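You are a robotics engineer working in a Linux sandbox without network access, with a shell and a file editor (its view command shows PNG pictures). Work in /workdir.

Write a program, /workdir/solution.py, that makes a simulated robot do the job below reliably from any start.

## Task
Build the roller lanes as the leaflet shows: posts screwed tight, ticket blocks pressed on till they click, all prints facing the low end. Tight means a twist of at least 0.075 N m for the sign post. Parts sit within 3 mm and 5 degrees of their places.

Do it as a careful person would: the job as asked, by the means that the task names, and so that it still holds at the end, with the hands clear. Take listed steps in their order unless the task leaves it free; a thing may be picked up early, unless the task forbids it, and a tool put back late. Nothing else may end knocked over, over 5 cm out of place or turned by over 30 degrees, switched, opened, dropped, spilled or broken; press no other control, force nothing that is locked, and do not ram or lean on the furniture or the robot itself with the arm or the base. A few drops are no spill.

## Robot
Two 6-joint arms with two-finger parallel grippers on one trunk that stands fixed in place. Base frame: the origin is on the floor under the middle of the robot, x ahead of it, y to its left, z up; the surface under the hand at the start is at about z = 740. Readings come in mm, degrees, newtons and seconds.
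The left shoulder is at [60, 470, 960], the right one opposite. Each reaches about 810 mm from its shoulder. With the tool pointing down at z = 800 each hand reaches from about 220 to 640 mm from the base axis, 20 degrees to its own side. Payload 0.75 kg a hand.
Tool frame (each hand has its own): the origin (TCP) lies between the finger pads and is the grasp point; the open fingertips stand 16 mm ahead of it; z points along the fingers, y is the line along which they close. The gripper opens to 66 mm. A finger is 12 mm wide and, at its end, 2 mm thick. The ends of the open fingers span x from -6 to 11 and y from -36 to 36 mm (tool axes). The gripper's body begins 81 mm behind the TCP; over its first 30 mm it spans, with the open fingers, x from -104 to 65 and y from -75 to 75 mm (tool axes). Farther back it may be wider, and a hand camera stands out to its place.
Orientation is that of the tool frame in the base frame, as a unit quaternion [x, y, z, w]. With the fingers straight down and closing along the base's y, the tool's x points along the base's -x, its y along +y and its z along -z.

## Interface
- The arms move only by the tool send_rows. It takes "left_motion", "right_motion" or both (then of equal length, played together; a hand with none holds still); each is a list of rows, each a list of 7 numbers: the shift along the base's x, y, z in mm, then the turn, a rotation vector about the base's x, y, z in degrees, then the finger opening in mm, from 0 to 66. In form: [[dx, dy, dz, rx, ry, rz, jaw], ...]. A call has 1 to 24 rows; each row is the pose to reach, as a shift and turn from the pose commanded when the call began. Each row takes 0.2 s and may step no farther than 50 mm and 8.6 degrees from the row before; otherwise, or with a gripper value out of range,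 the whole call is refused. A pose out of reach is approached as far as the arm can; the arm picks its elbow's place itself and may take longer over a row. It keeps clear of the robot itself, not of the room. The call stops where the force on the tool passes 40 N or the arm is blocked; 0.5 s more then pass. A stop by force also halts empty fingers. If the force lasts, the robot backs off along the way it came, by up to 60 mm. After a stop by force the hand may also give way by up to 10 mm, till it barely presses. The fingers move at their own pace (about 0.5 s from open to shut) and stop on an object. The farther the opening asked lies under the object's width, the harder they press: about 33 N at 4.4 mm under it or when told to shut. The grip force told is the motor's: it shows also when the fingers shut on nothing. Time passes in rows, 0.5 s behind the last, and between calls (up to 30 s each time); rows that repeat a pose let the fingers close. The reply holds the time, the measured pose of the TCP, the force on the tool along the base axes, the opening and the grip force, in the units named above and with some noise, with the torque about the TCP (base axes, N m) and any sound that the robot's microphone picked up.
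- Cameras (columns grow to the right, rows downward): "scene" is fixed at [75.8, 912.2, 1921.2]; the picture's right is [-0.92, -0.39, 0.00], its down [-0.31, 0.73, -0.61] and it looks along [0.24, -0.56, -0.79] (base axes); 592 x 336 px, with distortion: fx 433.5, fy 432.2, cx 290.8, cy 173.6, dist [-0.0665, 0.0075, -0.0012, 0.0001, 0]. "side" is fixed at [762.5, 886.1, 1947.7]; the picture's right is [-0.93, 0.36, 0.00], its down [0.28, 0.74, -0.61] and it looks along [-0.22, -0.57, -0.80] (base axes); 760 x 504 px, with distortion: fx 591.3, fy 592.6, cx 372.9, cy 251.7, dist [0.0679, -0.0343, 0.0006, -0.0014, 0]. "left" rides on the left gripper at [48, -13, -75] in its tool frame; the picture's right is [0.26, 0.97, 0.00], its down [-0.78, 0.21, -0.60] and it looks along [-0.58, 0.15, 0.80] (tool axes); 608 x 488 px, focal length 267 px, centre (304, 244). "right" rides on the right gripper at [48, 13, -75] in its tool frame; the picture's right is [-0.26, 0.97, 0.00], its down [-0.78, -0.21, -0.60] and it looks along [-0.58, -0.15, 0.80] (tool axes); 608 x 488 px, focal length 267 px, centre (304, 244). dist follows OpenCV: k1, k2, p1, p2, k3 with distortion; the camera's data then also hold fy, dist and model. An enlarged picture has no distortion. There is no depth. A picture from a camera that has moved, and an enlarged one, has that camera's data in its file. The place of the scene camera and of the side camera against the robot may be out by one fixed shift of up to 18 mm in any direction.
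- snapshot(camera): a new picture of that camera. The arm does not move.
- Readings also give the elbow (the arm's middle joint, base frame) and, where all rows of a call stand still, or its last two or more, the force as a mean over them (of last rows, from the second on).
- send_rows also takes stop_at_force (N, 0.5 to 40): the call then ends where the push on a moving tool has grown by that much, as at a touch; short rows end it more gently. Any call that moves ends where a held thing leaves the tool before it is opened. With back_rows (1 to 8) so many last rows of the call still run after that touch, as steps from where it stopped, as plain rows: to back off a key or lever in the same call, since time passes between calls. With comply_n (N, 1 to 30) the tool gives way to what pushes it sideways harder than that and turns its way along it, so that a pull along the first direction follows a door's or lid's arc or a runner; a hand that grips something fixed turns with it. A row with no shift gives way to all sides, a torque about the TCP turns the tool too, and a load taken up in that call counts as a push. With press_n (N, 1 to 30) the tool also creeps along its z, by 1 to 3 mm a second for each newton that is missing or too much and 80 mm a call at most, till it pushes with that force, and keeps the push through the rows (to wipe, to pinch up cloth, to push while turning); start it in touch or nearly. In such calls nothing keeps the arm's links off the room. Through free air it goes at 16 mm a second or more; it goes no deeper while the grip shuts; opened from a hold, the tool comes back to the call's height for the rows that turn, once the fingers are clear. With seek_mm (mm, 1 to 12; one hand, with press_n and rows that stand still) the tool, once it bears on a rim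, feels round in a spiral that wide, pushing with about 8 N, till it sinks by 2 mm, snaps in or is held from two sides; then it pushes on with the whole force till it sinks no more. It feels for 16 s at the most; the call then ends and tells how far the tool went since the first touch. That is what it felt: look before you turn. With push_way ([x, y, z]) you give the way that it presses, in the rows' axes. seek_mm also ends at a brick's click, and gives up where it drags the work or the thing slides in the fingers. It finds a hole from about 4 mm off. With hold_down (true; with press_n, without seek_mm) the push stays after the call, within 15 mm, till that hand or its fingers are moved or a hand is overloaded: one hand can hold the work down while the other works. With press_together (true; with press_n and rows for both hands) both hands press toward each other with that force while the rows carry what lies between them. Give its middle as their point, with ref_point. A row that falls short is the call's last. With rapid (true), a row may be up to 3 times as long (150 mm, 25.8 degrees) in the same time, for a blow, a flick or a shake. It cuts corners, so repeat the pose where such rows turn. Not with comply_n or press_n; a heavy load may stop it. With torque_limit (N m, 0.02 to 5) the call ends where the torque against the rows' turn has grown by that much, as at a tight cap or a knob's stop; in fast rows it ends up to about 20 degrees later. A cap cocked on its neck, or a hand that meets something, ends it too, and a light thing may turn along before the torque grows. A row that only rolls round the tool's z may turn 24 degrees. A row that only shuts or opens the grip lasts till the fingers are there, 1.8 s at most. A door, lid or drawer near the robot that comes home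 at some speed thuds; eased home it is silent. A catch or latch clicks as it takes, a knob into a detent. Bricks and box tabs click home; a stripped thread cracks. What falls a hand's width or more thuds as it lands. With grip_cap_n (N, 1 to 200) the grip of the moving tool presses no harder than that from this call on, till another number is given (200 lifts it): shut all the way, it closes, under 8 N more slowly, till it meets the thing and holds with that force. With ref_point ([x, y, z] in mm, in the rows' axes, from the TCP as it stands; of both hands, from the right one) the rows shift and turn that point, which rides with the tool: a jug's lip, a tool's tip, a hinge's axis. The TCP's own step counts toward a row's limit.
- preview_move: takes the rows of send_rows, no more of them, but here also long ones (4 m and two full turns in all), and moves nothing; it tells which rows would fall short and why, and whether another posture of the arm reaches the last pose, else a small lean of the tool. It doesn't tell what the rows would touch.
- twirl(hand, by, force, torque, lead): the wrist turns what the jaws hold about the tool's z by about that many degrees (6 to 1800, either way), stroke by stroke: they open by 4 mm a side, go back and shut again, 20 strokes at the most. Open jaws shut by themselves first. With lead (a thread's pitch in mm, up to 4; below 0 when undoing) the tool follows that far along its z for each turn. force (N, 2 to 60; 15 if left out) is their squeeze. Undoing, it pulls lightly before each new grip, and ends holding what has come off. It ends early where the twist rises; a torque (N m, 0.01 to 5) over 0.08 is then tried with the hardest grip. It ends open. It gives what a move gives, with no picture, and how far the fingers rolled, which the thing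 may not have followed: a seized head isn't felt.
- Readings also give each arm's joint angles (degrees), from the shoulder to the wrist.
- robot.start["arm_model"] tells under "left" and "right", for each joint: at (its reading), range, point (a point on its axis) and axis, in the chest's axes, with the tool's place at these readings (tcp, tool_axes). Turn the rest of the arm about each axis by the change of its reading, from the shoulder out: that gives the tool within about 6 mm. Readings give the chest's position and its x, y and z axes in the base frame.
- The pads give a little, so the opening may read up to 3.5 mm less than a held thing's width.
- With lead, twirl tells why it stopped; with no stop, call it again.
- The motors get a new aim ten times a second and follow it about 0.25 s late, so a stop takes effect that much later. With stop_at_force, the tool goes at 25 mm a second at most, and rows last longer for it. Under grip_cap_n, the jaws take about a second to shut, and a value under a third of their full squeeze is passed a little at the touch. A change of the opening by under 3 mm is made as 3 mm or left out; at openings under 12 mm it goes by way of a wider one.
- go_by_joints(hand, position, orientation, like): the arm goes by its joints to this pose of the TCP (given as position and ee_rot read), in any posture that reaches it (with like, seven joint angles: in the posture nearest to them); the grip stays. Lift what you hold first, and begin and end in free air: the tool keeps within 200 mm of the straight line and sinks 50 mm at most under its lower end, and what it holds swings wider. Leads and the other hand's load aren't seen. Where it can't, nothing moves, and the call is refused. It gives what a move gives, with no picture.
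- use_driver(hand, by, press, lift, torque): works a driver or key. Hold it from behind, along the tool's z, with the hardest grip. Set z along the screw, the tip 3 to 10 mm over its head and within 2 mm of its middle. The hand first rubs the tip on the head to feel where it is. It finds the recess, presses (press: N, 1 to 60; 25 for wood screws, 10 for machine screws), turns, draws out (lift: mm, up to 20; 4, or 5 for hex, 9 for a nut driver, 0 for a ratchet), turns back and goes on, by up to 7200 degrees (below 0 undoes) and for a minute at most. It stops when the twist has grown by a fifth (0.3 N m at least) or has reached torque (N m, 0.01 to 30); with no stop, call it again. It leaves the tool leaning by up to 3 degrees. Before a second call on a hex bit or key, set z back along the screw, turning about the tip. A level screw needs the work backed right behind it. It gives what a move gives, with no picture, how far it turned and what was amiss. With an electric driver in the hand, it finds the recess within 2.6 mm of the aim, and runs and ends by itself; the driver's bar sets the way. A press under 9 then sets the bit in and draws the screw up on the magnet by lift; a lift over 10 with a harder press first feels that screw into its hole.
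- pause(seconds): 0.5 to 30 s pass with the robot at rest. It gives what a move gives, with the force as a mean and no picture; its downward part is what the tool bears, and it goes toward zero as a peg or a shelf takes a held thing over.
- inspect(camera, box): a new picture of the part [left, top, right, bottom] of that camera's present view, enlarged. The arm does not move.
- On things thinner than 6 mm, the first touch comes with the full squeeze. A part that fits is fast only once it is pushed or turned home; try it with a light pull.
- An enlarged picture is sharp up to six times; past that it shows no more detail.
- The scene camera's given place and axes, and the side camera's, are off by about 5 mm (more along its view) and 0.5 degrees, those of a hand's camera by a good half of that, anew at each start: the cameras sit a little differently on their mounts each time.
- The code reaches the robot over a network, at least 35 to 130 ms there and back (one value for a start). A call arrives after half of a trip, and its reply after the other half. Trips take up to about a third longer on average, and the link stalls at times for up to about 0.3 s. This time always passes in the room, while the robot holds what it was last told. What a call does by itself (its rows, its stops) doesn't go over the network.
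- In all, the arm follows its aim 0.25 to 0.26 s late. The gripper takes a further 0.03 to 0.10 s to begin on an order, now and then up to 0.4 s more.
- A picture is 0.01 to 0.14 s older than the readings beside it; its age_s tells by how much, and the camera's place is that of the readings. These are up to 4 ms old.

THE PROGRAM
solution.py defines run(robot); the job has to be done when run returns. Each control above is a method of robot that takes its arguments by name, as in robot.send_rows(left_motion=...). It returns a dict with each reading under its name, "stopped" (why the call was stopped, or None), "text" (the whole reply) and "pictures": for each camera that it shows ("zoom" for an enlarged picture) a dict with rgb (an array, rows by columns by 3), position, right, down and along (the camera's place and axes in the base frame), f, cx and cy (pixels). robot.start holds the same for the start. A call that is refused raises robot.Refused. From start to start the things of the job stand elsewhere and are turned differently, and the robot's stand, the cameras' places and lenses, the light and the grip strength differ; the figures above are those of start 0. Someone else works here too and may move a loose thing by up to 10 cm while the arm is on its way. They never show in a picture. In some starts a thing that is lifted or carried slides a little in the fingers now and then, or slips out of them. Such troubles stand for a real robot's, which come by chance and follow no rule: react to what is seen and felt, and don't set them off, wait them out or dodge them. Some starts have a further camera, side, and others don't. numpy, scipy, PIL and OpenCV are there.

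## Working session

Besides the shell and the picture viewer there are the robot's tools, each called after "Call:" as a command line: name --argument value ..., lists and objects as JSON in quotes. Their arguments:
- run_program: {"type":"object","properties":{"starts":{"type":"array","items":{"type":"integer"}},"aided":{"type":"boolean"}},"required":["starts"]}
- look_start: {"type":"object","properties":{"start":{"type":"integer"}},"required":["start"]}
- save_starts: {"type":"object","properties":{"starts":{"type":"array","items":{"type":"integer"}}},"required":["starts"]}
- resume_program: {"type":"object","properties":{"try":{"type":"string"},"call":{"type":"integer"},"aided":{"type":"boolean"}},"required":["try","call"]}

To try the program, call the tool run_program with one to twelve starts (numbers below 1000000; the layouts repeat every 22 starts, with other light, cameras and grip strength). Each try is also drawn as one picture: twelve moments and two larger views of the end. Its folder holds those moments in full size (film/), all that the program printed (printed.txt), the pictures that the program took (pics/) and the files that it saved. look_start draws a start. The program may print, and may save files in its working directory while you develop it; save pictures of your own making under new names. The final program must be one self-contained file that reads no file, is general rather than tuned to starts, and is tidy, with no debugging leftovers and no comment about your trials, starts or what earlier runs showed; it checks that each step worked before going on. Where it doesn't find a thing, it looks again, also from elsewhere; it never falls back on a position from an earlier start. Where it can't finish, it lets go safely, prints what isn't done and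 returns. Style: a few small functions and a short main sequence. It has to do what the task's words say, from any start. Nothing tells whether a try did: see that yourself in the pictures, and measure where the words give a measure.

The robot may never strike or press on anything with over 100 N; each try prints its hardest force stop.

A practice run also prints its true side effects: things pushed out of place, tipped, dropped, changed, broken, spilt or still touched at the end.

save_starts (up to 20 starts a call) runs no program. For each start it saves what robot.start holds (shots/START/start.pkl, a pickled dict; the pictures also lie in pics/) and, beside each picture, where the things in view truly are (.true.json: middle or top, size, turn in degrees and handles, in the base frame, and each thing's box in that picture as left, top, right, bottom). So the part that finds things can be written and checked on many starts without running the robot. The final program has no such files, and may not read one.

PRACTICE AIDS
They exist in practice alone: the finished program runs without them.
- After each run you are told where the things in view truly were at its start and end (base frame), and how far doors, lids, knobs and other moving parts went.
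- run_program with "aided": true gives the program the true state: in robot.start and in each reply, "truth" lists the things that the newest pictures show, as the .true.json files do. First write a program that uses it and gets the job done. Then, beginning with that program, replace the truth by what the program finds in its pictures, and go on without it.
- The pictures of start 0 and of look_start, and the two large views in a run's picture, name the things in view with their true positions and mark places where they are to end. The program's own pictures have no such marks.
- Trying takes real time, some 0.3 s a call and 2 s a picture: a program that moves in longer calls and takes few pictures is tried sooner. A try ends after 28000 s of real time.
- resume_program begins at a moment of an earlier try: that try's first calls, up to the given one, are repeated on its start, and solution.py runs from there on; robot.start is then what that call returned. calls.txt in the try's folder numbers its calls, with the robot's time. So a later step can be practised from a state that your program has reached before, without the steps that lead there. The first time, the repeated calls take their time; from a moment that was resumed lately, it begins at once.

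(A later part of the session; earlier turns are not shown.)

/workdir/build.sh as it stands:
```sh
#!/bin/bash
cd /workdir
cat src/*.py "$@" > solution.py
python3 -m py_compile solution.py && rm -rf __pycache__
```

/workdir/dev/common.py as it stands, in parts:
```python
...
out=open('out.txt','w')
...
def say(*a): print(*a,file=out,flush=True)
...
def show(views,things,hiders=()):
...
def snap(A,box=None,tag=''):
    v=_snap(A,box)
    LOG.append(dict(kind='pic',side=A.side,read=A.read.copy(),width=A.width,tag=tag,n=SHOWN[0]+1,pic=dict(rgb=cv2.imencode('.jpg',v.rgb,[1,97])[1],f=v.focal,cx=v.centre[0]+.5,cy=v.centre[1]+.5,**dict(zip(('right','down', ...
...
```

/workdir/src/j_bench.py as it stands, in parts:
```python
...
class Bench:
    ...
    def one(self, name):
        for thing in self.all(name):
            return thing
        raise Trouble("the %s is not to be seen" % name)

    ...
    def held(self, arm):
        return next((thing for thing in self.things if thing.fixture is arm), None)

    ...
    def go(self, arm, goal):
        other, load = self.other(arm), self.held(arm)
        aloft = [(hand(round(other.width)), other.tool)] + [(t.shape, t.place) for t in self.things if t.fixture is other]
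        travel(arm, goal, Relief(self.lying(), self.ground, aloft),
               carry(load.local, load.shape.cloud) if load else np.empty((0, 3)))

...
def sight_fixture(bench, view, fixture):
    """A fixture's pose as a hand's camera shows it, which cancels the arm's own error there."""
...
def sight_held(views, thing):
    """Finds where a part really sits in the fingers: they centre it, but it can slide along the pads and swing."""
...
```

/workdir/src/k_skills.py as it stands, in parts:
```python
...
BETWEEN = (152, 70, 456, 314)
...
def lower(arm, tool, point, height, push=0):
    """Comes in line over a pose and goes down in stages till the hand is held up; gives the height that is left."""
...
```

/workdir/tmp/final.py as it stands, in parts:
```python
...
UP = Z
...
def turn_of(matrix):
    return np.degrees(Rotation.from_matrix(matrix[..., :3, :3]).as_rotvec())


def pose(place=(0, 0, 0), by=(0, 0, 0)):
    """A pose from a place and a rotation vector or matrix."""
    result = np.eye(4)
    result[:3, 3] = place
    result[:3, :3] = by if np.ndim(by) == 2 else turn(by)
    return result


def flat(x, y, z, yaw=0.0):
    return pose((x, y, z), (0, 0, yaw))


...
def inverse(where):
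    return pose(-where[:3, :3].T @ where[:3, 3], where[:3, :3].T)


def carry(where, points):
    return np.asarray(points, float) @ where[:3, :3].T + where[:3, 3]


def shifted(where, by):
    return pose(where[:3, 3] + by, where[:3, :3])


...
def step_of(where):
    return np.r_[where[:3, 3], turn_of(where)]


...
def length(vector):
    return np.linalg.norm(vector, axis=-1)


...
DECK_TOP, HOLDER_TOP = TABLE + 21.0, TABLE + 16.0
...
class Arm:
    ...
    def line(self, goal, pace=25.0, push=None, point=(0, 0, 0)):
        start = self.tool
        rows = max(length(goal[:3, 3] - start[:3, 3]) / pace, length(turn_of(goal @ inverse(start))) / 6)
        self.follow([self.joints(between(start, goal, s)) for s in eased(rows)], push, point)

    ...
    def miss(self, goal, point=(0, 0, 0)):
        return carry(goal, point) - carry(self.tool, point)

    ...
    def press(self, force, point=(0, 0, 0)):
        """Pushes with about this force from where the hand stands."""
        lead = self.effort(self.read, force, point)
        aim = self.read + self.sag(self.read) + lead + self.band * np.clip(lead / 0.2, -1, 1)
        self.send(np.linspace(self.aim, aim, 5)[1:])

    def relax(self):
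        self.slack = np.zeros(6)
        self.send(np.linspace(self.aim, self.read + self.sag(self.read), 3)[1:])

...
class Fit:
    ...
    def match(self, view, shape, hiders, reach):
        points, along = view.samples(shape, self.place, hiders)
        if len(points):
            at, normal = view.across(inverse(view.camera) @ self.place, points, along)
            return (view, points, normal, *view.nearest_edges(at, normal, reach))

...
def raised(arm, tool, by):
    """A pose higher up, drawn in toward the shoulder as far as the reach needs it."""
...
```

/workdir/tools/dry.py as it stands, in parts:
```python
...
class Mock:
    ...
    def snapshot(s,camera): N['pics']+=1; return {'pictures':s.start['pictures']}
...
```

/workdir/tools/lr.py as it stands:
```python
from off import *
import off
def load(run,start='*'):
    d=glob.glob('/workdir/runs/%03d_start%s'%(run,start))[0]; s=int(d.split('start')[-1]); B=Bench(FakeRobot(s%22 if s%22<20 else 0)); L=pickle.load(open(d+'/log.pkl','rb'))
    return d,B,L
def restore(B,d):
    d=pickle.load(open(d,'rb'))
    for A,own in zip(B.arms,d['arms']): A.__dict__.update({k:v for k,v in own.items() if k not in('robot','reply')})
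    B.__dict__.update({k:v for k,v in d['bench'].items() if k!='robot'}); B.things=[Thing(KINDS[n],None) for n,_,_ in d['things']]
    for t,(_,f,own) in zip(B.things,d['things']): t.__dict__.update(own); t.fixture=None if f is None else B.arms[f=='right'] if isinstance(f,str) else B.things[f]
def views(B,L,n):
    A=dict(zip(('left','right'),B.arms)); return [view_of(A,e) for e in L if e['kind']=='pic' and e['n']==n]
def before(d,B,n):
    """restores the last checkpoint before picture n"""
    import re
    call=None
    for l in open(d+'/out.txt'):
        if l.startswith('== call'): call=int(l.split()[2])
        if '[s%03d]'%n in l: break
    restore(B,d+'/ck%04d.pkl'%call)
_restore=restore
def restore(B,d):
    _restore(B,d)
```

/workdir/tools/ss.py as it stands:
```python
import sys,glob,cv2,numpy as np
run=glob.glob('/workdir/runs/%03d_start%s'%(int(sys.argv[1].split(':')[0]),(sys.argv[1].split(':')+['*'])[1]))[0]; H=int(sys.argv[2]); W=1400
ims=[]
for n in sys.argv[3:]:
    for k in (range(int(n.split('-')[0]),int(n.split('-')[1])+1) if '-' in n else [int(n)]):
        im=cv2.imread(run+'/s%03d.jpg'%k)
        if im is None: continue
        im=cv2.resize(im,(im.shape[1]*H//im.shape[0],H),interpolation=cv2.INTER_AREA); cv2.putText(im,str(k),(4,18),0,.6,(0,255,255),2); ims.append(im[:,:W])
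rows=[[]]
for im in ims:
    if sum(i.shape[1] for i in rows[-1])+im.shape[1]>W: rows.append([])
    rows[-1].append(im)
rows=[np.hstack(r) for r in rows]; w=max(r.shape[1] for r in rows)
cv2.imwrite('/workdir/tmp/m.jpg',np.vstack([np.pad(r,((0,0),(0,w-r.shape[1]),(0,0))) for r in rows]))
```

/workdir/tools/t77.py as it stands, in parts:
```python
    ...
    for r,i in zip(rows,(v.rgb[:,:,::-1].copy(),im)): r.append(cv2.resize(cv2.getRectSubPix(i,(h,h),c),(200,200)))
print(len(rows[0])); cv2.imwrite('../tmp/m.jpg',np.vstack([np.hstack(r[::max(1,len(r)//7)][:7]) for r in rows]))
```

View /workdir/tmp/m.jpg

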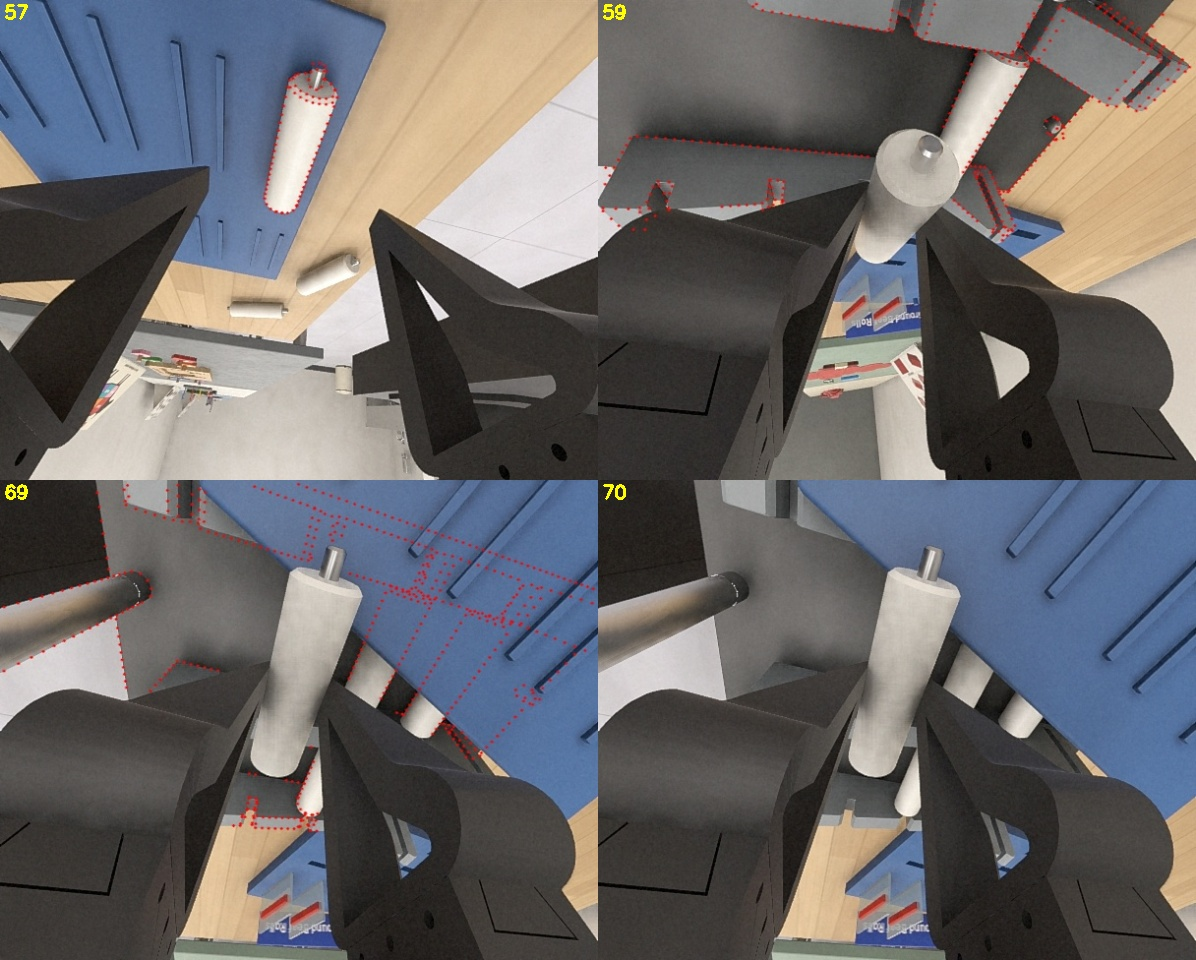

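```bash
cd /workdir/tools && cat > t80.py <<'EOF'
import glob,re,collections,numpy as np
W=collections.defaultdict(list)
for f in sorted(glob.glob('/workdir/runs/03[3-9]_start*/out.txt')):
    kind=None
    for n,l in enumerate(open(f)):
        m=re.match(r'plan ([a-z ]+) \[(.*?)\] \S+ \w+ \[(.*?)\] (.*)',l)
        if m: kind=m[1].split()[-1]; nud=any(float(x) for x in m[3].split()); ho=False; pl=l
        if l.startswith('hand over'): ho=True
        if l.startswith('== call') or l.startswith('  pulled') or l.startswith('  lowered'): kind=None
        m=re.match(r'  shut .* w (\S+)',l)
        if m:
            W[kind,'ho' if ho and kind else 'nudged' if nud and kind else ''].append(float(m[1]))
            if kind=='roller' and float(m[1])>21: print(f,n,pl[:130],l[:80])
for k,v in sorted(W.items(),key=str): print(k,dict(sorted(collections.Counter((np.round(np.array(v)*2)/2).tolist()).items())))
EOF
python3 t80.py
```

```text
/workdir/runs/036_start50/out.txt 239 plan roller [500.87 343.66 757.86] 2.3 left [0 0] [  2.58   0.     9.48 173.87  -0.   -46.59]
   shut F [-5.   1.1  3.9] M [-0.06, 0.22, -0.14] w 22.7 30.8  

/workdir/runs/037_start71/out.txt 291 plan roller [390.07 208.8  757.46] 1.2 left [0 0] [  0.9    0.     9.78 177.27  -0.   -31.26]
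   shut F [-2.7  0.6  2.7] M [-0.19, -0.16, -0.05] w 22.7 32.6  

('block', '') {0.0: 1, 17.0: 3, 17.5: 3, 31.0: 38, 59.0: 2, 59.5: 1}
('block', 'ho') {16.5: 3, 17.0: 23, 17.5: 2, 30.5: 1, 31.0: 2, 59.0: 1}
('block', 'nudged') {17.0: 1, 17.5: 1, 31.0: 2, 31.5: 2, 32.5: 1, 33.0: 2, 34.0: 1}
('header', '') {3.0: 22, 3.5: 1}
('header', 'ho') {3.0: 5, 3.5: 1, 49.5: 1}
('header', 'nudged') {3.0: 5, 3.5: 2, 7.0: 1, 8.5: 1}
('post', '') {13.5: 42, 14.0: 4}
('post', 'ho') {13.5: 6, 14.0: 1}
('post', 'nudged') {0.0: 1}
('rail', '') {15.0: 12, 15.5: 55, 39.5: 1}
('rail', 'ho') {15.0: 3, 15.5: 11}
('roller', '') {20.5: 171, 21.0: 2, 22.5: 2}
('roller', 'ho') {20.5: 9}
('roller', 'nudged') {20.5: 16}
('stop', '') {7.5: 5, 8.0: 24}
('stop', 'ho') {59.0: 1}
(None, '') {7.0: 4, 7.5: 40, 8.0: 3, 17.0: 3, 31.0: 1, 59.0: 2}
```

```bash
cd /workdir && sed -n '420,429p' runs/037_start71/out.txt | grep -v "\[s[0-9]*\]$" | cut -c1-150; echo; awk 'NR>=615 && NR<=710' runs/037_start60/out.txt | grep -v "^insert\|stage" | cut -c1-130 | sed 's/\] \[.*//' | tr '\n' '~' | sed 's/~    \[s/ [s/g' | tr '~' '\n' | tail -36
```

```text
  over [ 0.21 -1.08  3.02] [-0.29 -0.17 -0.2 ]
    stage 19.9 [ 0.69 -0.14  2.34] [-0.3 -0.7  3.6]
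    stage 12.2 [0.61 0.08 2.39] [ 1.6 -1.1  3. ]
    stage 4.6 [0.36 0.23 0.44] [ 1.8 -0.3  5.4]
    stage -3.0 [ 0.49  0.2  -2.08] [ 0.9 -0.6 10. ]
  lowered [0.49 0.2  0.92] F [ 0.9 -0.6 10. ] M [0.06, 0.25, -0.02] w 20.4 32.7  
  fixture deck 1 0.60 401 [-0.35 -0.17  1.05 -0.4   0.24 -0.19] [0.08 0.05 0.12 0.07 0.1  0.04]
  seat roller 0.59 54 [ 0.77 -0.07 -0.67 -0.07  0.62  2.15] [0.24 0.13 1.04 1.96 1.02 0.27]

    [s124]
  over [ 0.2  -0.36  0.33
  lowered [ -0.56  -2.65 -11.25] F [-1.1 -1.7  8.2] M [-0.36, 0.23, -0.08] w 7.8 32.7   [s125]
  held stop 0.68 283 [ 2.78 -0.71 -4.35  1.37  1.4   0.5  [s126]
  fixture deck 1 0.79 571 [ 0.82  1.68 -0.33  0.37 -0.24  0.18 [s127]
  over [ 0.15  0.08 -0.98
  lowered [ -0.08  -1.78 -16.55] F [0.8 0.2 8.8] M [-0.44, 0.18, -0.01] w 7.8 32.9   [s128]
  held stop 0.48 167 [ 1.24 -0.85 -0.73  2.2   2.54  0.29 [s129]
  fixture deck 1 0.81 569 [-0.01  0.14 -0.49  0.38 -0.19  0.04 [s130]
  over [-0.26  0.43  0.08
  lowered [ -0.26  -1.68 -18.32] F [-1.5 -3.  10.1] M [-0.5, 0.12, 0.03] w 7.8 33.1   [s131]
  held stop 0.67 264 [ 0.32 -0.82  0.93  1.34  0.52  0.41 [s132]
  fixture deck 1 0.80 529 [ 0.08 -0.29 -0.22 -0.04 -0.46  0.15 [s133]
  over [-0.21 -0.09  0.1 
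  lowered [  0.73  -2.4  -15.92] F [-0.1 -0.3  9.1] M [-0.44, 0.16, 0.08] w 7.8 32.6   [s134]
  held stop 0.62 255 [ 2.24 -0.73 -0.48  1.24 -0.97  0.29 [s135]
  fixture deck 1 0.82 526 [ 0.06  0.45 -0.28  0.09 -0.4  -0.01 [s136]
  over [ 0.24  0.14 -0.74
  lowered [ -1.1   -0.24 -15.53] F [-3.3 -4.   9.8] M [-0.33, 0.04, 0.0] w 7.8 32.0   [s137]
  held stop 0.62 264 [-0.32 -0.83 -0.6   1.65 -2.08  0.39 [s138]
  fixture deck 1 0.73 476 [-0.31 -0.4  -0.36  0.03 -0.45  0.04 [s139]
  over [ 0.08 -0.23 -0.58
  lowered [  0.14  -1.81 -15.84] F [-2.1 -2.7  6.6] M [-0.36, 0.12, -0.02] w 7.8 33.1   [s140]
  held stop 0.68 271 [-1.19 -0.79 -0.51  1.34  2.13  0.46 [s141]
  fixture deck 1 0.75 494 [-0.24 -0.14 -0.72  0.25 -0.27 -0.22 [s142]
  over [-0.08  0.43 -1.23
  lowered [ -0.4   -0.96 -18.07] F [-0.7 -1.2  9.2] M [-0.43, 0.14, 0.08] w 7.8 32.6   [s143]
TROUBLE the stop doesn't go in [('build', 2086), ('install', 1804)]
```

```bash
cd /workdir/tools && python3 ss.py 37:60 400 123 125 128 132 134 140; grep -n "plan stop" ../runs/037_start6[023]/out.txt | cut -c1-160
```

```text
../runs/037_start60/out.txt:605:plan stop [ 393.28 -374.61  774.  ] 0.5 right [0 0] [  -2.5    0.    49.  -180.     0.     0. ]
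../runs/037_start60/out.txt:784:plan stop [ 344.63 -372.83  774.  ] 0.9 right [0 0] [ -3.68   0.    48.46 179.32  -0.    15.69]
../runs/037_start62/out.txt:554:plan stop [ 439.23 -368.79  774.  ] 3.1 right [0 0] [   2.58   -0.     48.97 -169.14    0.     61.56]
../runs/037_start62/out.txt:695:plan stop [ 388.82 -370.09  774.  ] 1.0 right [0 0] [ -4.74   0.    47.72 177.27  -0.    31.26]
../runs/037_start63/out.txt:531:plan stop [ 454.94 -482.86  774.  ] 0.4 right [0 0] [  2.5   0.   49.    0.  180.    0. ]
../runs/037_start63/out.txt:580:plan stop [ 404.19 -485.53  774.  ] 0.4 right [0 0] [  2.5   0.   49.    0.  180.    0. ]
```

View /workdir/tmp/m.jpg

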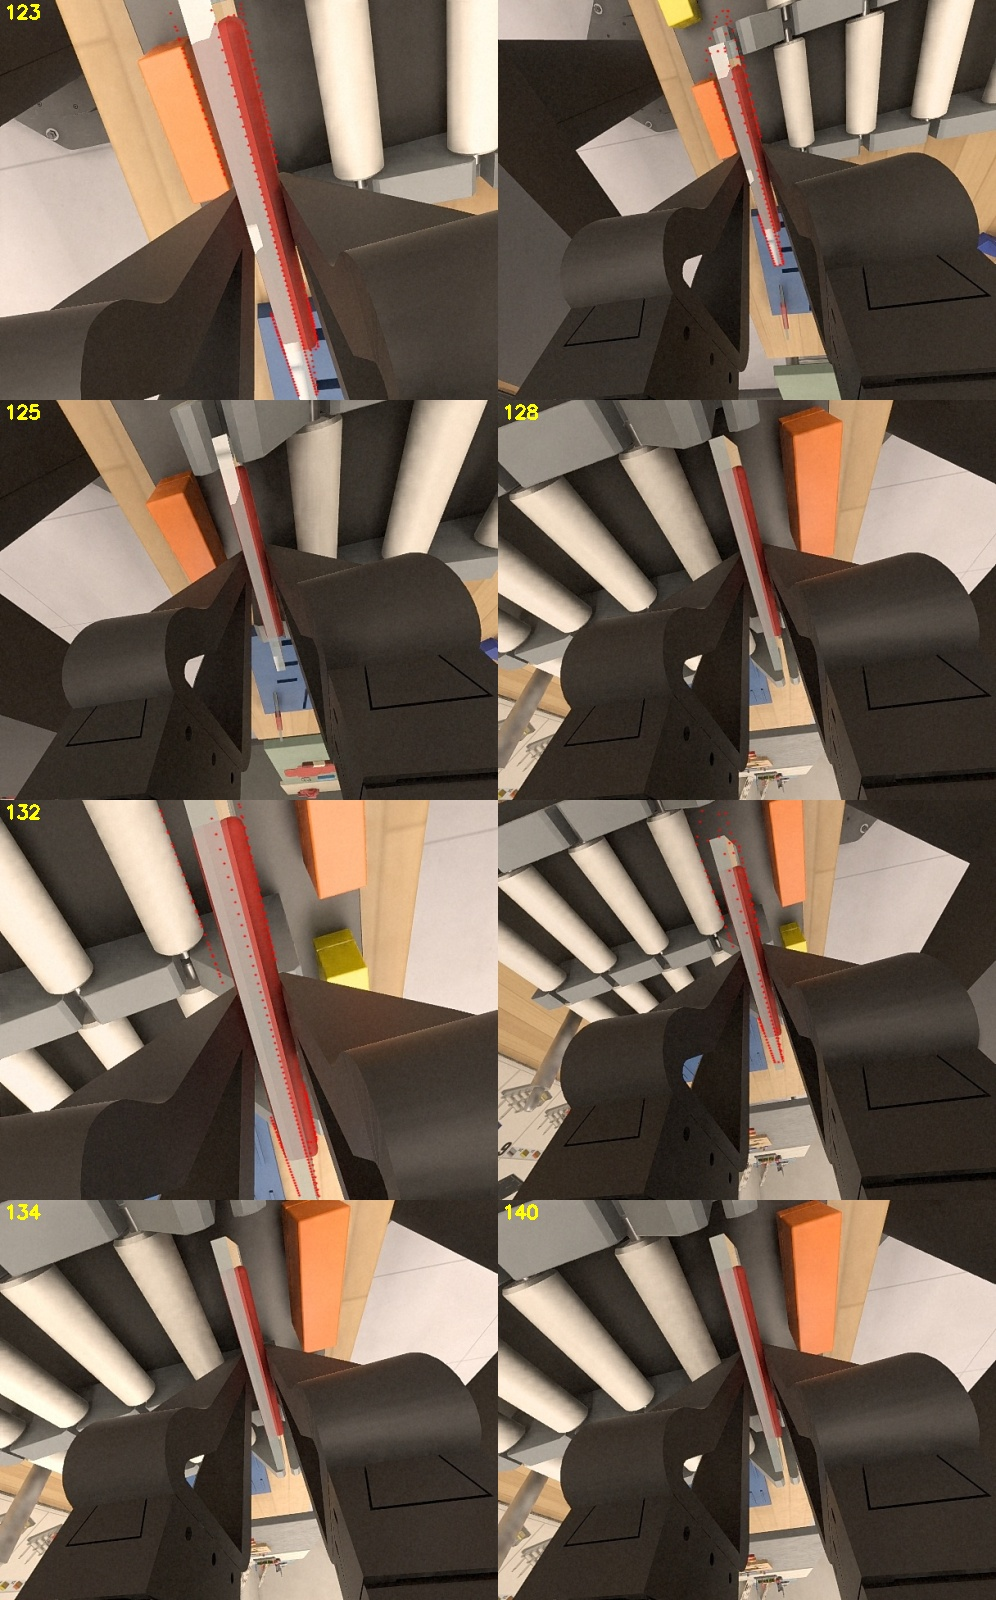

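```bash
cd /workdir/tools && cat > t81.py <<'EOF'
import glob,re,sys,numpy as np
name=sys.argv[1]
for f in sorted(glob.glob('/workdir/runs/0%s_start*/out.txt'%sys.argv[2])):
    rows=[];cur=None
    for n,l in enumerate(open(f)):
        m=re.match(r'  held ([a-z ]+) (\S+) \d+ \[(.*?)\]',l)
        if m: cur=[m[1],m[2],np.array(m[3].split(),float),None] if name in m[1] else None
        m=re.match(r'    \[s(\d+)',l)
        if m and cur and cur[3] is None: cur[3]=int(m[1])
        if l.startswith('  fixture deck') and cur: cur.append(1)
        m=re.match(r'  lowered \[(.*?)\]',l)
        if m and cur and len(cur)>4:
            h=-float(m[1].split()[2]); rows.append('#%d %s x%.0f z%.0f r%.0f →%.0f'%(cur[3],cur[1],cur[2][0],cur[2][2],cur[2][4],h)); cur=None
    if rows: print(f.split('/')[3][1:].replace('_start',':'),' | '.join(rows))
EOF
python3 t81.py stop '3[3-7]'
```

```text
33:28 #123 0.84 x-0 z-1 r1 →3
36:44 #118 0.79 x0 z-3 r-1 →3 | #123 0.77 x0 z-1 r1 →2
36:45 #100 0.82 x1 z-1 r2 →9 | #103 0.91 x0 z-2 r-7 →16 | #106 0.88 x0 z0 r1 →3 | #111 0.84 x0 z-0 r3 →14 | #114 0.94 x0 z-2 r-2 →17 | #117 0.86 x-0 z0 r0 →51 | #120 0.85 x1 z-1 r-12 →17 | #123 0.76 x-1 z-2 r-3 →16 | #126 0.79 x1 z0 r0 →15 | #129 0.78 x-0 z0 r0 →1
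36:46 #120 0.91 x1 z-1 r-0 →2 | #125 0.65 x0 z3 r1 →1
36:50 #93 0.86 x0 z-2 r0 →1 | #98 0.85 x-0 z-1 r1 →1
36:52 #130 0.80 x0 z3 r0 →6 | #135 0.83 x0 z0 r0 →19 | #138 0.85 x0 z4 r-4 →2
36:54 #109 0.89 x0 z-2 r-0 →10 | #112 0.93 x1 z-1 r-8 →2 | #117 0.87 x-0 z-2 r1 →2
37:57 #97 0.84 x-0 z-3 r-2 →3 | #102 0.83 x-0 z-2 r0 →1
37:58 #110 0.80 x-0 z-3 r-1 →1 | #115 0.94 x-1 z-1 r0 →15 | #118 0.83 x0 z-2 r-1 →17 | #121 0.94 x-0 z1 r1 →2
37:60 #123 0.70 x2 z-6 r10 →11 | #126 0.68 x3 z-4 r1 →17 | #129 0.48 x1 z-1 r3 →18 | #132 0.67 x0 z1 r1 →16 | #135 0.62 x2 z-0 r-1 →16 | #138 0.62 x-0 z-1 r-2 →16 | #141 0.68 x-1 z-1 r2 →18 | #146 0.53 x0 z1 r-1 →15 | #149 0.59 x-0 z-1 r-4 →17 | #152 0.87 x-9 z9 r-13 →11 | #155 0.73 x2 z-2 r8 →3 | #160 0.63 x8 z-5 r-1 →51 | #163 0.78 x-2 z2 r-8 →52 | #182 0.57 x0 z-9 r-2 →19 | #185 0.68 x-1 z5 r-1 →18 | #188 0.89 x0 z4 r-0 →12 | #191 0.78 x1 z-1 r-1 →1
37:62 #115 0.77 x-2 z-2 r2 →16 | #118 0.70 x0 z0 r-0 →16 | #121 0.76 x1 z1 r-1 →16 | #124 0.81 x1 z1 r-1 →15 | #127 0.78 x-2 z-2 r2 →17 | #130 0.77 x0 z0 r-0 →14 | #133 0.81 x2 z2 r-3 →14 | #138 0.79 x0 z0 r0 →-1 | #143 0.89 x-0 z-1 r-0 →2
37:63 #106 0.74 x-1 z5 r2 →-4 | #114 0.72 x-0 z5 r1 →3
37:78 #129 0.87 x-1 z1 r1 →3 | #134 0.75 x-0 z0 r-1 →15 | #137 0.76 x-0 z-0 r-1 →3
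37:84 #111 0.51 x3 z7 r9 →-3 | #116 0.86 x-1 z-2 r2 →2
```

```bash
cd /workdir/tools && cat > t82.py <<'EOF'
import glob,re,sys,numpy as np
for f in sorted(glob.glob('/workdir/runs/03[67]_start*/out.txt')):
    rows=[];cur=None
    if f.split('start')[1][:2] in('44',): continue
    for n,l in enumerate(open(f)):
        m=re.match(r'  held ([a-z ]+) (\S+) \d+ \[(.*?)\]',l)
        if m: cur=[] if 'stop' in m[1] else None
        m=re.match(r'    stage (\S+) \[(.*?)\]',l)
        if m and cur is not None and 8<float(m[1])<30: v=np.array(m[2].split(),float); cur.append('%.1f'%v[1])
        m=re.match(r'  lowered \[(.*?)\]',l)
        if m and cur:
            h=-float(m[1].split()[2]); rows.append(','.join(cur)+' →%.0f'%h); cur=None
    if rows: print(f.split('/')[3][1:].replace('_start',':'),' | '.join(rows))
EOF
python3 t82.py; grep -A10 "s116\]" ../runs/037_start58/out.txt | cut -c1-100; python3 t81.py header '3[67]'
```

```text
36:45 -0.3,0.5,0.1 →9 | -0.2,-0.8,-0.8 →16 | -1.1,-1.0,-1.1 →3 | -2.1,-2.1,-2.2 →14 | -0.9,-0.7,-1.2 →17 | -0.1,-0.6,-1.8 →17 | -1.1,-0.7,-3.0 →16 | -0.3,-0.1,-1.1 →15 | -1.1,-0.8,-0.9 →1
36:46 -1.0,-1.2,-0.2 →2 | -1.3,-1.3,-1.9 →1
36:50 0.2,0.2,-0.0 →1 | -0.8,-0.9,-0.6 →1
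36:52 -0.2,0.8,0.2 →6 | -0.7,-0.8,-2.3 →19 | -0.5,-0.6,-0.0 →2
36:54 0.9,1.1,-0.3 →10 | -0.5,-0.6,-0.6 →2 | -1.7,-0.9,-1.0 →2
37:57 -0.9,-1.6,-1.7 →3 | 0.4,0.0,-0.2 →1
37:58 0.7,0.2,0.2 →1 | -1.2,-1.1,-1.9 →15 | 0.2,0.2,-1.7 →17 | -0.0,0.2,0.8 →2
37:60 0.1,-0.7,-0.6 →11 | -0.9,-0.8,-1.8 →17 | -0.6,-0.8,-1.7 →18 | -0.4,-1.4,-2.4 →16 | 0.2,0.5,-0.2 →16 | 0.1,-1.2,-1.8 →16 | 0.6,0.8,-1.0 →18 | -0.2,0.0,-0.1 →15 | -1.3,-1.3,-1.9 →17 | -1.0,-0.9,-1.0 →11 | -1.2,-1.2,-0.8 →3 | 0.3,-1.9,-3.5 →19 | -1.2,-1.5,-3.4 →18 | -1.3,-0.4,-1.4 →12 | -0.0,0.2,1.9 →1
37:62 -0.6,0.7,-1.5 →16 | -1.1,-1.1,-1.6 →16 | 0.6,0.0,-2.0 →16 | -0.3,-0.7,-1.6 →15 | -0.7,-1.3,-2.7 →17 | -0.5,-0.3,-0.3 →14 | -0.9,-0.8,-0.8 →14 | 0.7,0.7,-0.8 →-1 | -0.2,-0.4,-0.2 →2
37:63 0.1,0.2,0.4 →-4 | -0.3,-0.7,-0.6 →3
37:78 -1.2,-0.7,-0.7 →3 | -1.5,-0.8,-0.8 →15 | -0.8,-0.0,-0.5 →3
37:84 1.4,2.1,2.0 →-3 | 0.1,0.1,0.1 →2
    [s116]
  over [-0.31 -0.32 -1.23] [-0.32  0.04  0.35]
    stage 46.4 [ 0.67 -1.25  0.59] [-1.1 -1.   2.7]
    stage 39.4 [ 0.31 -1.38 -0.43] [0.9 1.8 3.2]
    stage 32.3 [ 0.6  -1.25  0.41] [-0.3  0.8  2.2]
    stage 25.2 [ 0.53 -1.18 -0.72] [1.6 1.5 2.2]
    stage 18.2 [ 0.49 -1.13  0.59] [1.9 2.5 2.9]
    stage 11.1 [-0.27 -1.86 -4.34] [-0.7  0.3  6.9]
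  lowered [ -0.27  -1.86 -15.46] F [-0.7  0.3  6.9] M [-0.02, 0.1, 0.01] w 8.0 28.8  
    [s117]
insert right 0.2
36:44 #131 0.86 x-0 z2 r-0 →3
36:45 #135 0.79 x-0 z-1 r0 →1
36:46 #133 0.82 x0 z0 r-0 →8
36:50 #115 0.80 x1 z1 r0 →2
36:52 #154 0.78 x-0 z-0 r1 →2
36:54 #126 0.85 x1 z1 r-1 →3
37:57 #108 0.78 x2 z1 r-0 →1
37:58 #127 0.80 x1 z1 r0 →4
37:60 #197 0.70 x0 z-8 r3 →24 | #200 0.71 x0 z-0 r0 →25 | #203 0.69 x-0 z0 r0 →25 | #206 0.72 x-0 z-0 r0 →24 | #209 0.72 x-0 z-0 r0 →24 | #212 0.70 x-0 z-0 r0 →24 | #215 0.72 x-0 z-0 r0 →24 | #225 0.92 x-1 z-0 r1 →2
37:62 #149 0.84 x0 z-2 r-2 →20 | #152 0.94 x-0 z5 r-1 →-1
37:63 #120 0.82 x0 z-6 r-0 →5
37:78 #145 0.74 x1 z0 r0 →2
37:84 #122 0.95 x0 z-0 r-0 →18 | #125 0.94 x1 z0 r-2 →19 | #128 0.95 x0 z-0 r-2 →-0
```

```bash
cd /workdir/tools && cat > t83.py <<'EOF'
from lr import *
ims=[]
for c in sys.argv[1:]:
    run,s,n=c.split(':'); d,B,L=load(int(run),s); before(d,B,int(n)); v=views(B,L,int(n))[-1]
    im=cv2.resize(v.rgb[0:300,170:440,::-1],None,fx=1.6,fy=1.6,interpolation=cv2.INTER_CUBIC); cv2.putText(im,c,(5,20),0,.7,(0,255,255),2); ims.append(im)
while len(ims)%4: ims.append(0*ims[0])
cv2.imwrite('../tmp/m.jpg',np.vstack([np.hstack(ims[k:k+4]) for k in range(0,len(ims),4)]))
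EOF
python3 t83.py 37:62:117 37:62:120 37:62:123 37:62:135 37:58:117 37:58:120 37:78:136 36:45:113
```

```text
(no output)
```

View /workdir/tmp/m.jpg

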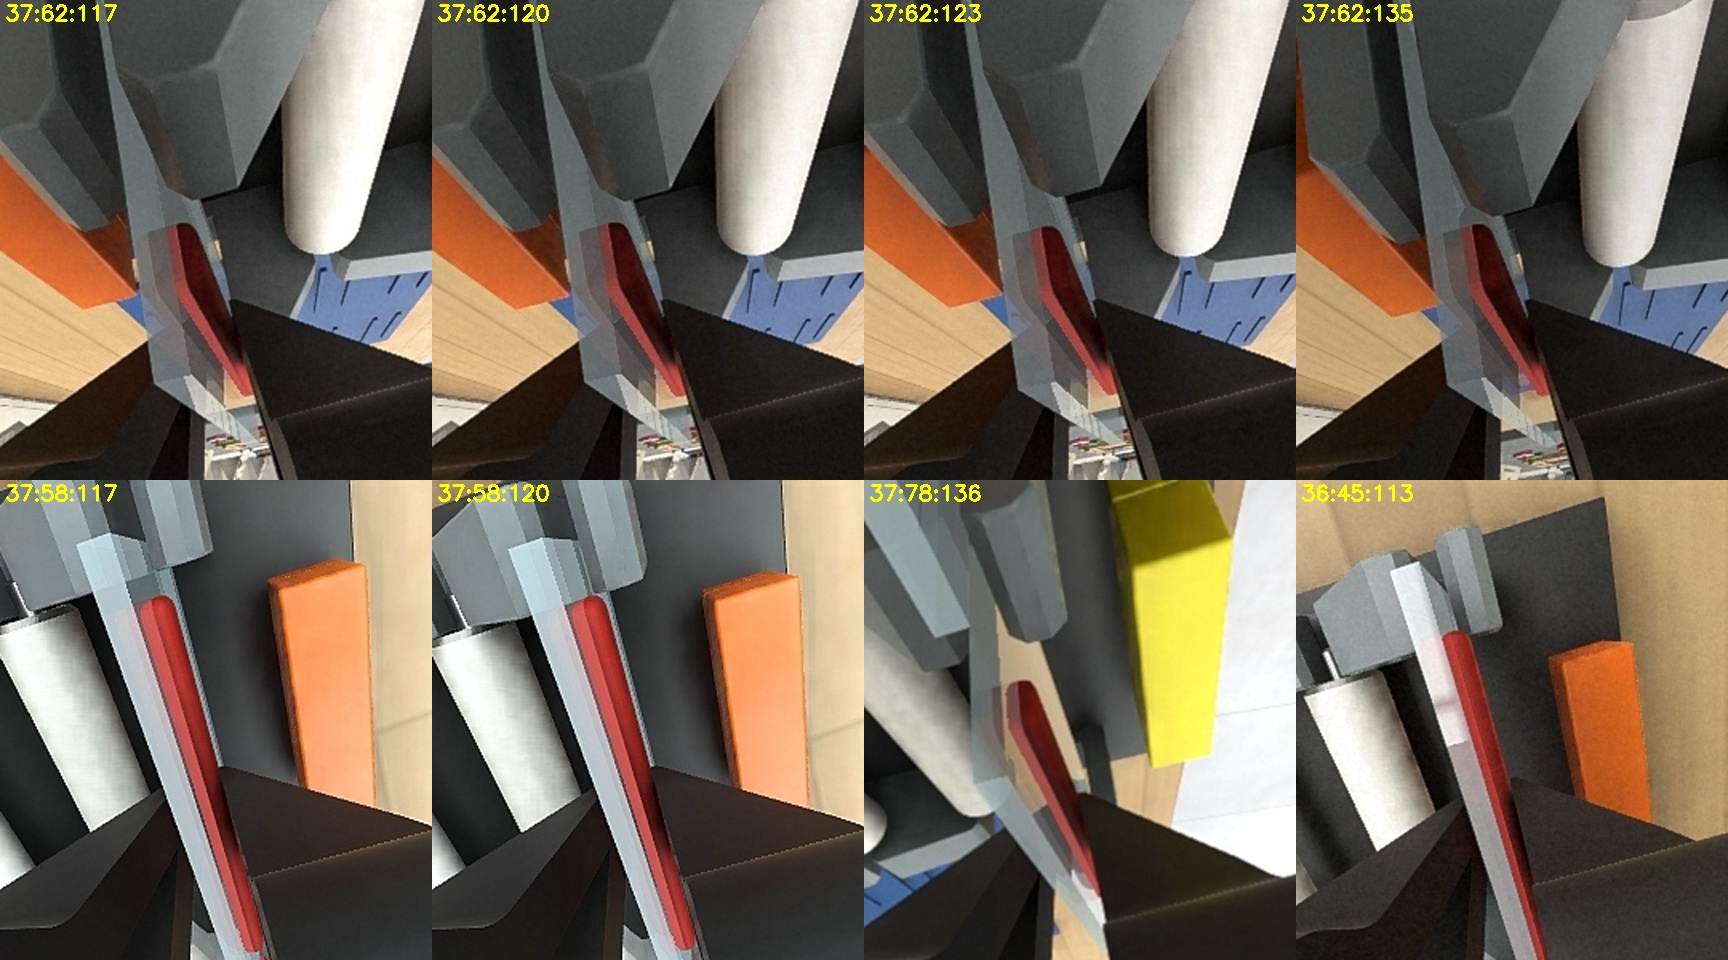

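```bash
cd /workdir/tools && cat > t84.py <<'EOF'
from lr import *
NAMES={'post':'sign post','rail':'side rail','roller':'roller','stop':'front stop','header':'header sign'}
for c in sys.argv[1:]:
    run,s=c.split(':'); d,B,L=load(int(run),s)
    for f in sorted(glob.glob(d+'/tr*.pkl')):
        restore(B,f); call=int(f[-8:-4]); k=max(i for i,e in enumerate(L) if e['kind']=='take' and e['call']<=call); T=next(e for e in L[k:] if e['kind']=='truth')['truth']
        D=[t for t in T if t['name']=='lane deck'][0]; d2=flat(*D['centre'][:2],DECK_TOP,D['yaw'])
        for a in B.arms:
            t=B.held(a)
            if t and t.kind.name in NAMES:
                tt=min((x for x in T if x['name']==NAMES[t.kind.name]),key=lambda x:length(t.middle-x['centre']))
                print(c,call,t.kind.name,'belief',carry(inverse(B.one('deck').place),t.middle),turn_of(inverse(B.one('deck').place)@t.place),'true',carry(inverse(d2),tt['centre']),tt['yaw']-D['yaw'],tt['tilt'],tt.get('size'),'local',step_of(inverse(t.local)))
EOF
python3 t84.py 37:60 37:62 37:84 37:71; sed -n '/TROUBLE the stop doesn/,/seat stop/p' ../runs/037_start62/out.txt | grep -v "locate\|\[s[0-9]*\]$" | cut -c1-150
```

```text
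37:60 1247 stop belief [ 45.77 -94.76  97.88] [ 0.27 -0.37 -0.16] true [ 32.56 -93.5   87.  ] 1.0 18 [92.0, 9.0, 60.0] local [-11.24  -0.79  37.5  177.39   0.93 -21.71]
37:60 1438 stop belief [  21.11 -124.    220.31] [ -50.64   43.22 -101.4 ] true [  11.51 -122.1   216.  ] 265.0 64 [92.0, 9.0, 60.0] local [ -8.57  -0.41  36.29 171.31   0.2   50.19]
37:60 1719 header belief [ -2.85 125.43 160.08] [ 0.05  0.43 -0.07] true [-11.3  125.09 158.  ] 1.0 3 [190.0, 24.0, 50.0] local [  63.3   -12.65   33.72 -159.88   -0.94   82.34]
37:62 1132 stop belief [ 44.96 -95.56  94.34] [   0.17   -0.1  -179.77] true [ 44. -95.  94.] -180.0 1 [92.0, 9.0, 60.0] local [  2.7    0.97  48.98 168.64   0.55 -60.43]
37:84 544 roller belief [ 48.55 -59.87  70.94] [  -0.52   -0.34 -179.06] true [  9.05 -59.85  76.  ] 0.0 12 [92.0, 22.0, 22.0] local [ -3.52   0.     9.   179.24   0.    16.57]
37:71 651 roller belief [50.71 34.63 76.46] [ -1.24  -0.29 179.86] true [49.4  34.87 75.  ] 0.0 1 [92.0, 22.0, 22.0] local [  2.43   0.12  10.6   -0.05 179.12   0.14]
TROUBLE the stop doesn't go in [('build', 2086), ('install', 1804)]
  CENSUS 16 []
  CENSUS 16 []
== call 1164 clock 2025.4 real 1940 stock
insert right 4.7
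  held stop 0.79 205 [0.08 0.88 0.02 0.86 0.32 0.25] [0.15 0.13 0.42 0.05 0.5  0.18]
  fixture deck 1 0.71 202 [ 0.1   1.43  0.83  0.03 -0.3  -0.01] [0.23 0.22 0.45 0.18 0.29 0.19]
  over [-0.34  0.13 -0.64] [ 0.19 -0.15 -0.12]
    stage 46.4 [-0.34 -0.38 -2.84] [4.  1.9 2.9]
    stage 39.4 [ 0.34  0.24 -0.76] [ 0.1 -1.2  1.9]
    stage 32.3 [ 0.21 -0.28 -2.57] [2.1 2.2 3.2]
    stage 25.2 [0.41 0.73 0.64] [-4.3 -4.9  0.8]
    stage 18.2 [0.62 0.7  1.05] [-9.6 -9.6  2.3]
    stage 11.1 [ 0.16 -0.8  -2.32] [3.  2.6 2.5]
    stage 4.1 [ 0.5  -0.98 -1.43] [ 0.6 -0.3  2.5]
    stage -3.0 [-0.08 -2.33 -2.43] [7.9 4.4 5.9]
  lowered [-0.08 -2.33  0.57] F [7.9 4.4 5.9] M [0.1, 0.16, 0.2] w 7.7 33.0  
  fixture deck 1 0.74 364 [ 0.38 -0.02  0.61  0.06 -0.33  0.27] [0.16 0.08 0.21 0.07 0.1  0.06]
  seat stop 0.85 99 [ 0.43 -0.02  0.9   0.14 -0.26  0.11] [0.86 0.15 0.72 0.18 0.41 0.12]
```

```bash
cd /workdir/tools && sed -n '554,664p' ../runs/037_start62/out.txt | grep "stage \(25\|18\|11\|4\.\)\|held\|fixture\|over" | cut -c1-95 | sed 's/\] \[0\..*//' | head -48; cat ../start0/pics/000_side.json | head -c 300; ls ../tmp/*leaf* ../pics 2>/dev/null | head
```

```text
  fixture holder 1 0.83 262 [-1.39 -0.85  0.65 -0.32  0.5   0.09
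  held stop 0.77 191 [-1.87  0.96 -1.79  1.24  2.1  -0.1 
  fixture deck 1 0.80 227 [ 1.71  0.3   0.57  0.34 -0.13  0.42
  over [ 0.73 -0.27  0.79
    stage 25.2 [-0.02 -0.57 -1.94] [-0.3 -0.9  1.7]
    stage 18.2 [0.29 0.67 0.46] [-7.6 -9.   2.2]
    stage 11.1 [-0.2  -1.47 -4.62] [1.4 0.3 4.3]
    stage 4.1 [ -0.48  -3.86 -11.71] [-2.4 -2.7  6.9]
  held stop 0.70 178 [ 0.22  0.88  0.14  0.96 -0.41  0.42
  fixture deck 1 0.75 192 [-0.42  0.38  0.48  0.52 -0.15 -0.16
  over [ 0.07 -0.02 -0.36] [ 0.08 -0.06 -0.05]
    stage 25.2 [-0.21 -1.15 -3.45] [4.5 2.4 2.6]
    stage 18.2 [-0.29 -1.1  -4.26] [3.7 2.9 3. ]
    stage 11.1 [-0.16 -1.63 -5.27] [3.9 3.  3.5]
    stage 4.1 [ -0.54  -3.86 -11.54] [2.8 1.3 7.3]
  held stop 0.76 196 [ 0.66  0.82  0.71  0.83 -0.74  0.46
  fixture deck 1 0.70 184 [ 0.51 -0.55  0.15  0.6  -0.3   0.25
  over [-0.02 -0.36 -0.65] [-0.29  0.24 -0.06]
    stage 25.2 [-0.03  0.63  0.43] [-7.9 -7.1  2.4]
    stage 18.2 [ 0.05  0.01 -0.66] [-2.9 -3.9  2.6]
    stage 11.1 [-0.32 -1.97 -5.05] [3.5 1.8 4.4]
    stage 4.1 [ -0.5   -4.47 -11.72] [1.9 1.7 6.8]
  held stop 0.81 214 [ 1.14  1.01  1.19  1.04 -0.82  0.07
  fixture deck 1 0.76 204 [-0.74  0.46 -0.25  0.72 -0.12 -0.04
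  over [ 0.83 -0.59  0.41] [-0.01 -0.07  0.07]
    stage 25.2 [-1.82 -0.29 -0.59] [-6.5 -6.8  2.1]
    stage 18.2 [-2.11 -0.67 -3.54] [4.3 2.8 2.8]
    stage 11.1 [-2.11 -1.65 -4.9 ] [2.2 0.4 3.4]
    stage 4.1 [ -2.25  -2.72 -11.41] [-7.9 -8.5  7.3]
  held stop 0.78 195 [-2.    0.89 -1.62  1.15  2.23  0.55
  fixture deck 1 0.80 218 [-0.45  0.01 -0.35  0.62 -0.19 -0.23
  over [-0.4  -0.02 -0.68] [-0.17  0.1   0.16]
    stage 25.2 [ 1.86 -0.69 -0.02] [-2.2 -1.9  2.6]
    stage 18.2 [ 1.55 -1.33 -1.28] [1.1 1.  2.9]
    stage 11.1 [ 1.73 -2.68 -5.49] [-5.7 -5.7  5.5]
  held stop 0.77 192 [ 0.22  0.79  0.19  0.88 -0.08  0.57
  fixture deck 1 0.75 202 [ 0.36  0.06 -0.1   0.14 -0.64 -0.53
  over [-0.47 -0.06  0.67] [-0.09  0.11  0.11]
    stage 25.2 [-0.02 -0.46 -2.08] [3.4 2.1 2.8]
    stage 18.2 [ 0.35 -0.27 -2.28] [3.4 2.1 3.1]
    stage 11.1 [ 0.07 -0.28 -3.34] [-12.2 -11.4   5.7]
    stage 4.1 [ -0.25  -2.11 -10.14] [-1.2 -2.1  6.7]
  held stop 0.81 212 [ 1.87  0.94  1.7   0.93 -2.74  0.02
  fixture deck 1 0.68 177 [-0.7  -0.64 -0.16  0.07 -0.16  0.07
  over [-0.27 -0.44  0.62] [ 0.15 -0.05  0.18]
    stage 25.2 [-0.08 -0.92 -1.63] [4.6 3.4 2.7]
    stage 18.2 [ 0.11 -0.79 -0.45] [2.1 1.1 3.3]
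    stage 11.1 [ 0.28 -0.79 -2.19] [-3.8 -4.3  3.6]
{"position": [762.5, 886.1, 1947.7], "right": [-0.9343, 0.3566, 0.0], "down": [0.2836, 0.7431, -0.6061], "along": [-0.2161, -0.5663, -0.7954], "f": 591.3, "cx": 372.9, "cy": 251.7, "fy": 592.6, "dist": [0.0679, -0.0343, 0.0006, -0.0014, 0], "model": "radial", "age_s": 0.084}../pics:
```

```bash
cd /workdir && grep -n "== call" runs/037_start62/out.txt | tail -9; grep -n "== call" runs/037_start58/out.txt | tail -5; cat > dev/e20.py <<'EOF'
def true_stop(B,thing):
    T=B.robot.snapshot(camera='scene')['truth']; D=[t for t in T if t['name']=='lane deck'][0]; d=inverse(flat(*D['centre'][:2],DECK_TOP,D['yaw']))
    return [(t['name'][-4:],carry(d,t['centre']).round(1).tolist(),t['tilt']) for t in T if t['name'] in('front stop','side rail') and abs(carry(d,t['centre'])[:2]).max()<145]
def insert(bench,thing,seat,aside):
    arm,kind,deck=thing.fixture,thing.kind,bench.one('deck')
    for n,ax in enumerate((0,-4,-3,-2,-1,1,2,3,4,0,0,0)):
        bench.go(arm,raised(arm,deck.place@seat@inverse(thing.local),kind.entry+25))
        views=[snap(arm,BETWEEN),snap(arm)]; sight_held(views,thing)
        place=sight_fixture(bench,views[1],deck)@pose((ax,0,0))@seat; tool=place@inverse(thing.local); point=thing.local[:3,3]
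        h=lower(arm,tool,point,kind.entry+3); loc=lambda:-deck.place[:3,:3].T@arm.miss(tool,point)+[ax,0,0]
        say('TRIAL',ax,loc(),true_stop(bench,thing))
        if 9<h<25:
            show([snap(arm)],[])
            way=deck.place[:3,n%2]
            for by in (2,-2,4,-4):
                arm.line(shifted(tool,h*UP+by*way-ax*deck.place[:3,0]*(n%2==0)),1,-3*UP,point); say('TRIAL   wiggle',n%2,by,loc(),arm.force)
                if loc()[2]<h-4: break
            else:
                for f in (6,10):
                    arm.press(-f*UP,point); say('TRIAL   press',f,loc(),arm.force)
                    if loc()[2]<h-4: break
            say('TRIAL   after',true_stop(bench,thing))
        arm.relax(); arm.line(shifted(tool,(kind.entry+12)*UP),pace=5)
    raise KeyError
EOF
./build.sh dev/common.py dev/e20.py
```

```text
441:== call 830 clock 1471.9 real 1211 roller
466:== call 864 clock 1529.8 real 1261 roller
500:== call 912 clock 1616.0 real 1332 yellow block
541:== call 970 clock 1721.1 real 1425 orange block
553:== call 987 clock 1745.5 real 1452 orange block
673:== call 1164 clock 2025.4 real 1940 stock
694:== call 1191 clock 2068.1 real 2007 stop
722:== call 1230 clock 2135.7 real 2100 stop
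758:== call 1275 clock 2208.7 real 2176 header
517:== call 931 clock 1651.6 real 1420 orange block
527:== call 950 clock 1681.8 real 1444 orange block
554:== call 983 clock 1738.5 real 1502 stop
609:== call 1044 clock 1834.4 real 1662 stop
635:== call 1078 clock 1893.0 real 1724 header
```

Call:
resume_program --try "037_start62" --call 987 --aided true

```text
start 62: the program ran to its end; ended at 2202 s after 293 calls; force stops 0; side effects: lanes stop is still touched; picture: runs/038_start62/film.png
truly, at the start (base frame, mm): lane deck middle [515.0, 10.0, 756.0], turned 102.0 degrees; side rail middle [474.0, -183.0, 778.0], turned -89.0 degrees; side rail middle [475.0, -233.0, 778.0], turned -89.0 degrees; side rail middle [477.0, -283.0, 778.0], turned -89.0 degrees; roller middle [392.0, 352.0, 757.0], turned -90.0 degrees; roller middle [387.0, 462.0, 751.0], turned 165.0 degrees; roller middle [526.0, 353.0, 757.0], turned 91.0 degrees; roller middle [469.0, 210.0, 757.0], turned 99.0 degrees; roller middle [318.0, 35.0, 751.0], turned -87.0 degrees; roller middle [317.0, 207.0, 751.0], turned -48.0 degrees; roller middle [311.0, 330.0, 751.0], turned -112.0 degrees; roller middle [619.0, 226.0, 751.0], turned 63.0 degrees; front stop middle [394.0, -370.0, 774.0], turned -89.0 degrees; front stop middle [444.0, -369.0, 774.0], turned -89.0 degrees; header sign middle [723.0, -318.0, 765.0], turned 33.0 degrees; sign post middle [518.0, -342.0, 815.0], turned -89.0 degrees
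truly, at the end (base frame, mm): lane deck middle [410.0, -3.0, 756.0], turned 90.0 degrees; side rail middle [410.0, 94.0, 784.0], turned 90.0 degrees; side rail middle [409.0, -99.0, 784.0], turned 90.0 degrees; side rail middle [410.0, -3.0, 783.0], turned 90.0 degrees; roller middle [374.0, 44.0, 790.0], turned 90.0 degrees; roller middle [422.0, -52.0, 785.0], turned -91.0 degrees; roller middle [470.0, -52.0, 780.0], turned 89.0 degrees; roller middle [469.0, 44.0, 780.0], turned 90.0 degrees; roller middle [374.0, -52.0, 790.0], turned 89.0 degrees; roller middle [422.0, 43.0, 785.0], turned 90.0 degrees; roller middle [326.0, 44.0, 795.0], turned 90.0 degrees; roller middle [325.0, -52.0, 795.0], turned 89.0 degrees; front stop middle [393.0, -369.0, 774.0], turned -89.0 degrees; front stop middle [497.0, 36.0, 852.0], turned -90.0 degrees; header sign middle [723.0, -318.0, 765.0], turned 33.0 degrees; sign post middle [283.0, -50.0, 821.0], turned 74.0 degrees
h, kind, seat)
    ~~~~~~~^^^^^^^^^^^^^^^^^^^
  File "solution.py", line 1802, in install
    if insert(bench, thing, base @ ready(bench, thing, sets), aside):
       ~~~~~~^^^^^^^^^^^^^^^^^^^^^^^^^^^^^^^^^^^^^^^^^^^^^^^^^^^^^^^
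  File "solution.py", line 2239, in insert
    raise KeyError
KeyError
```

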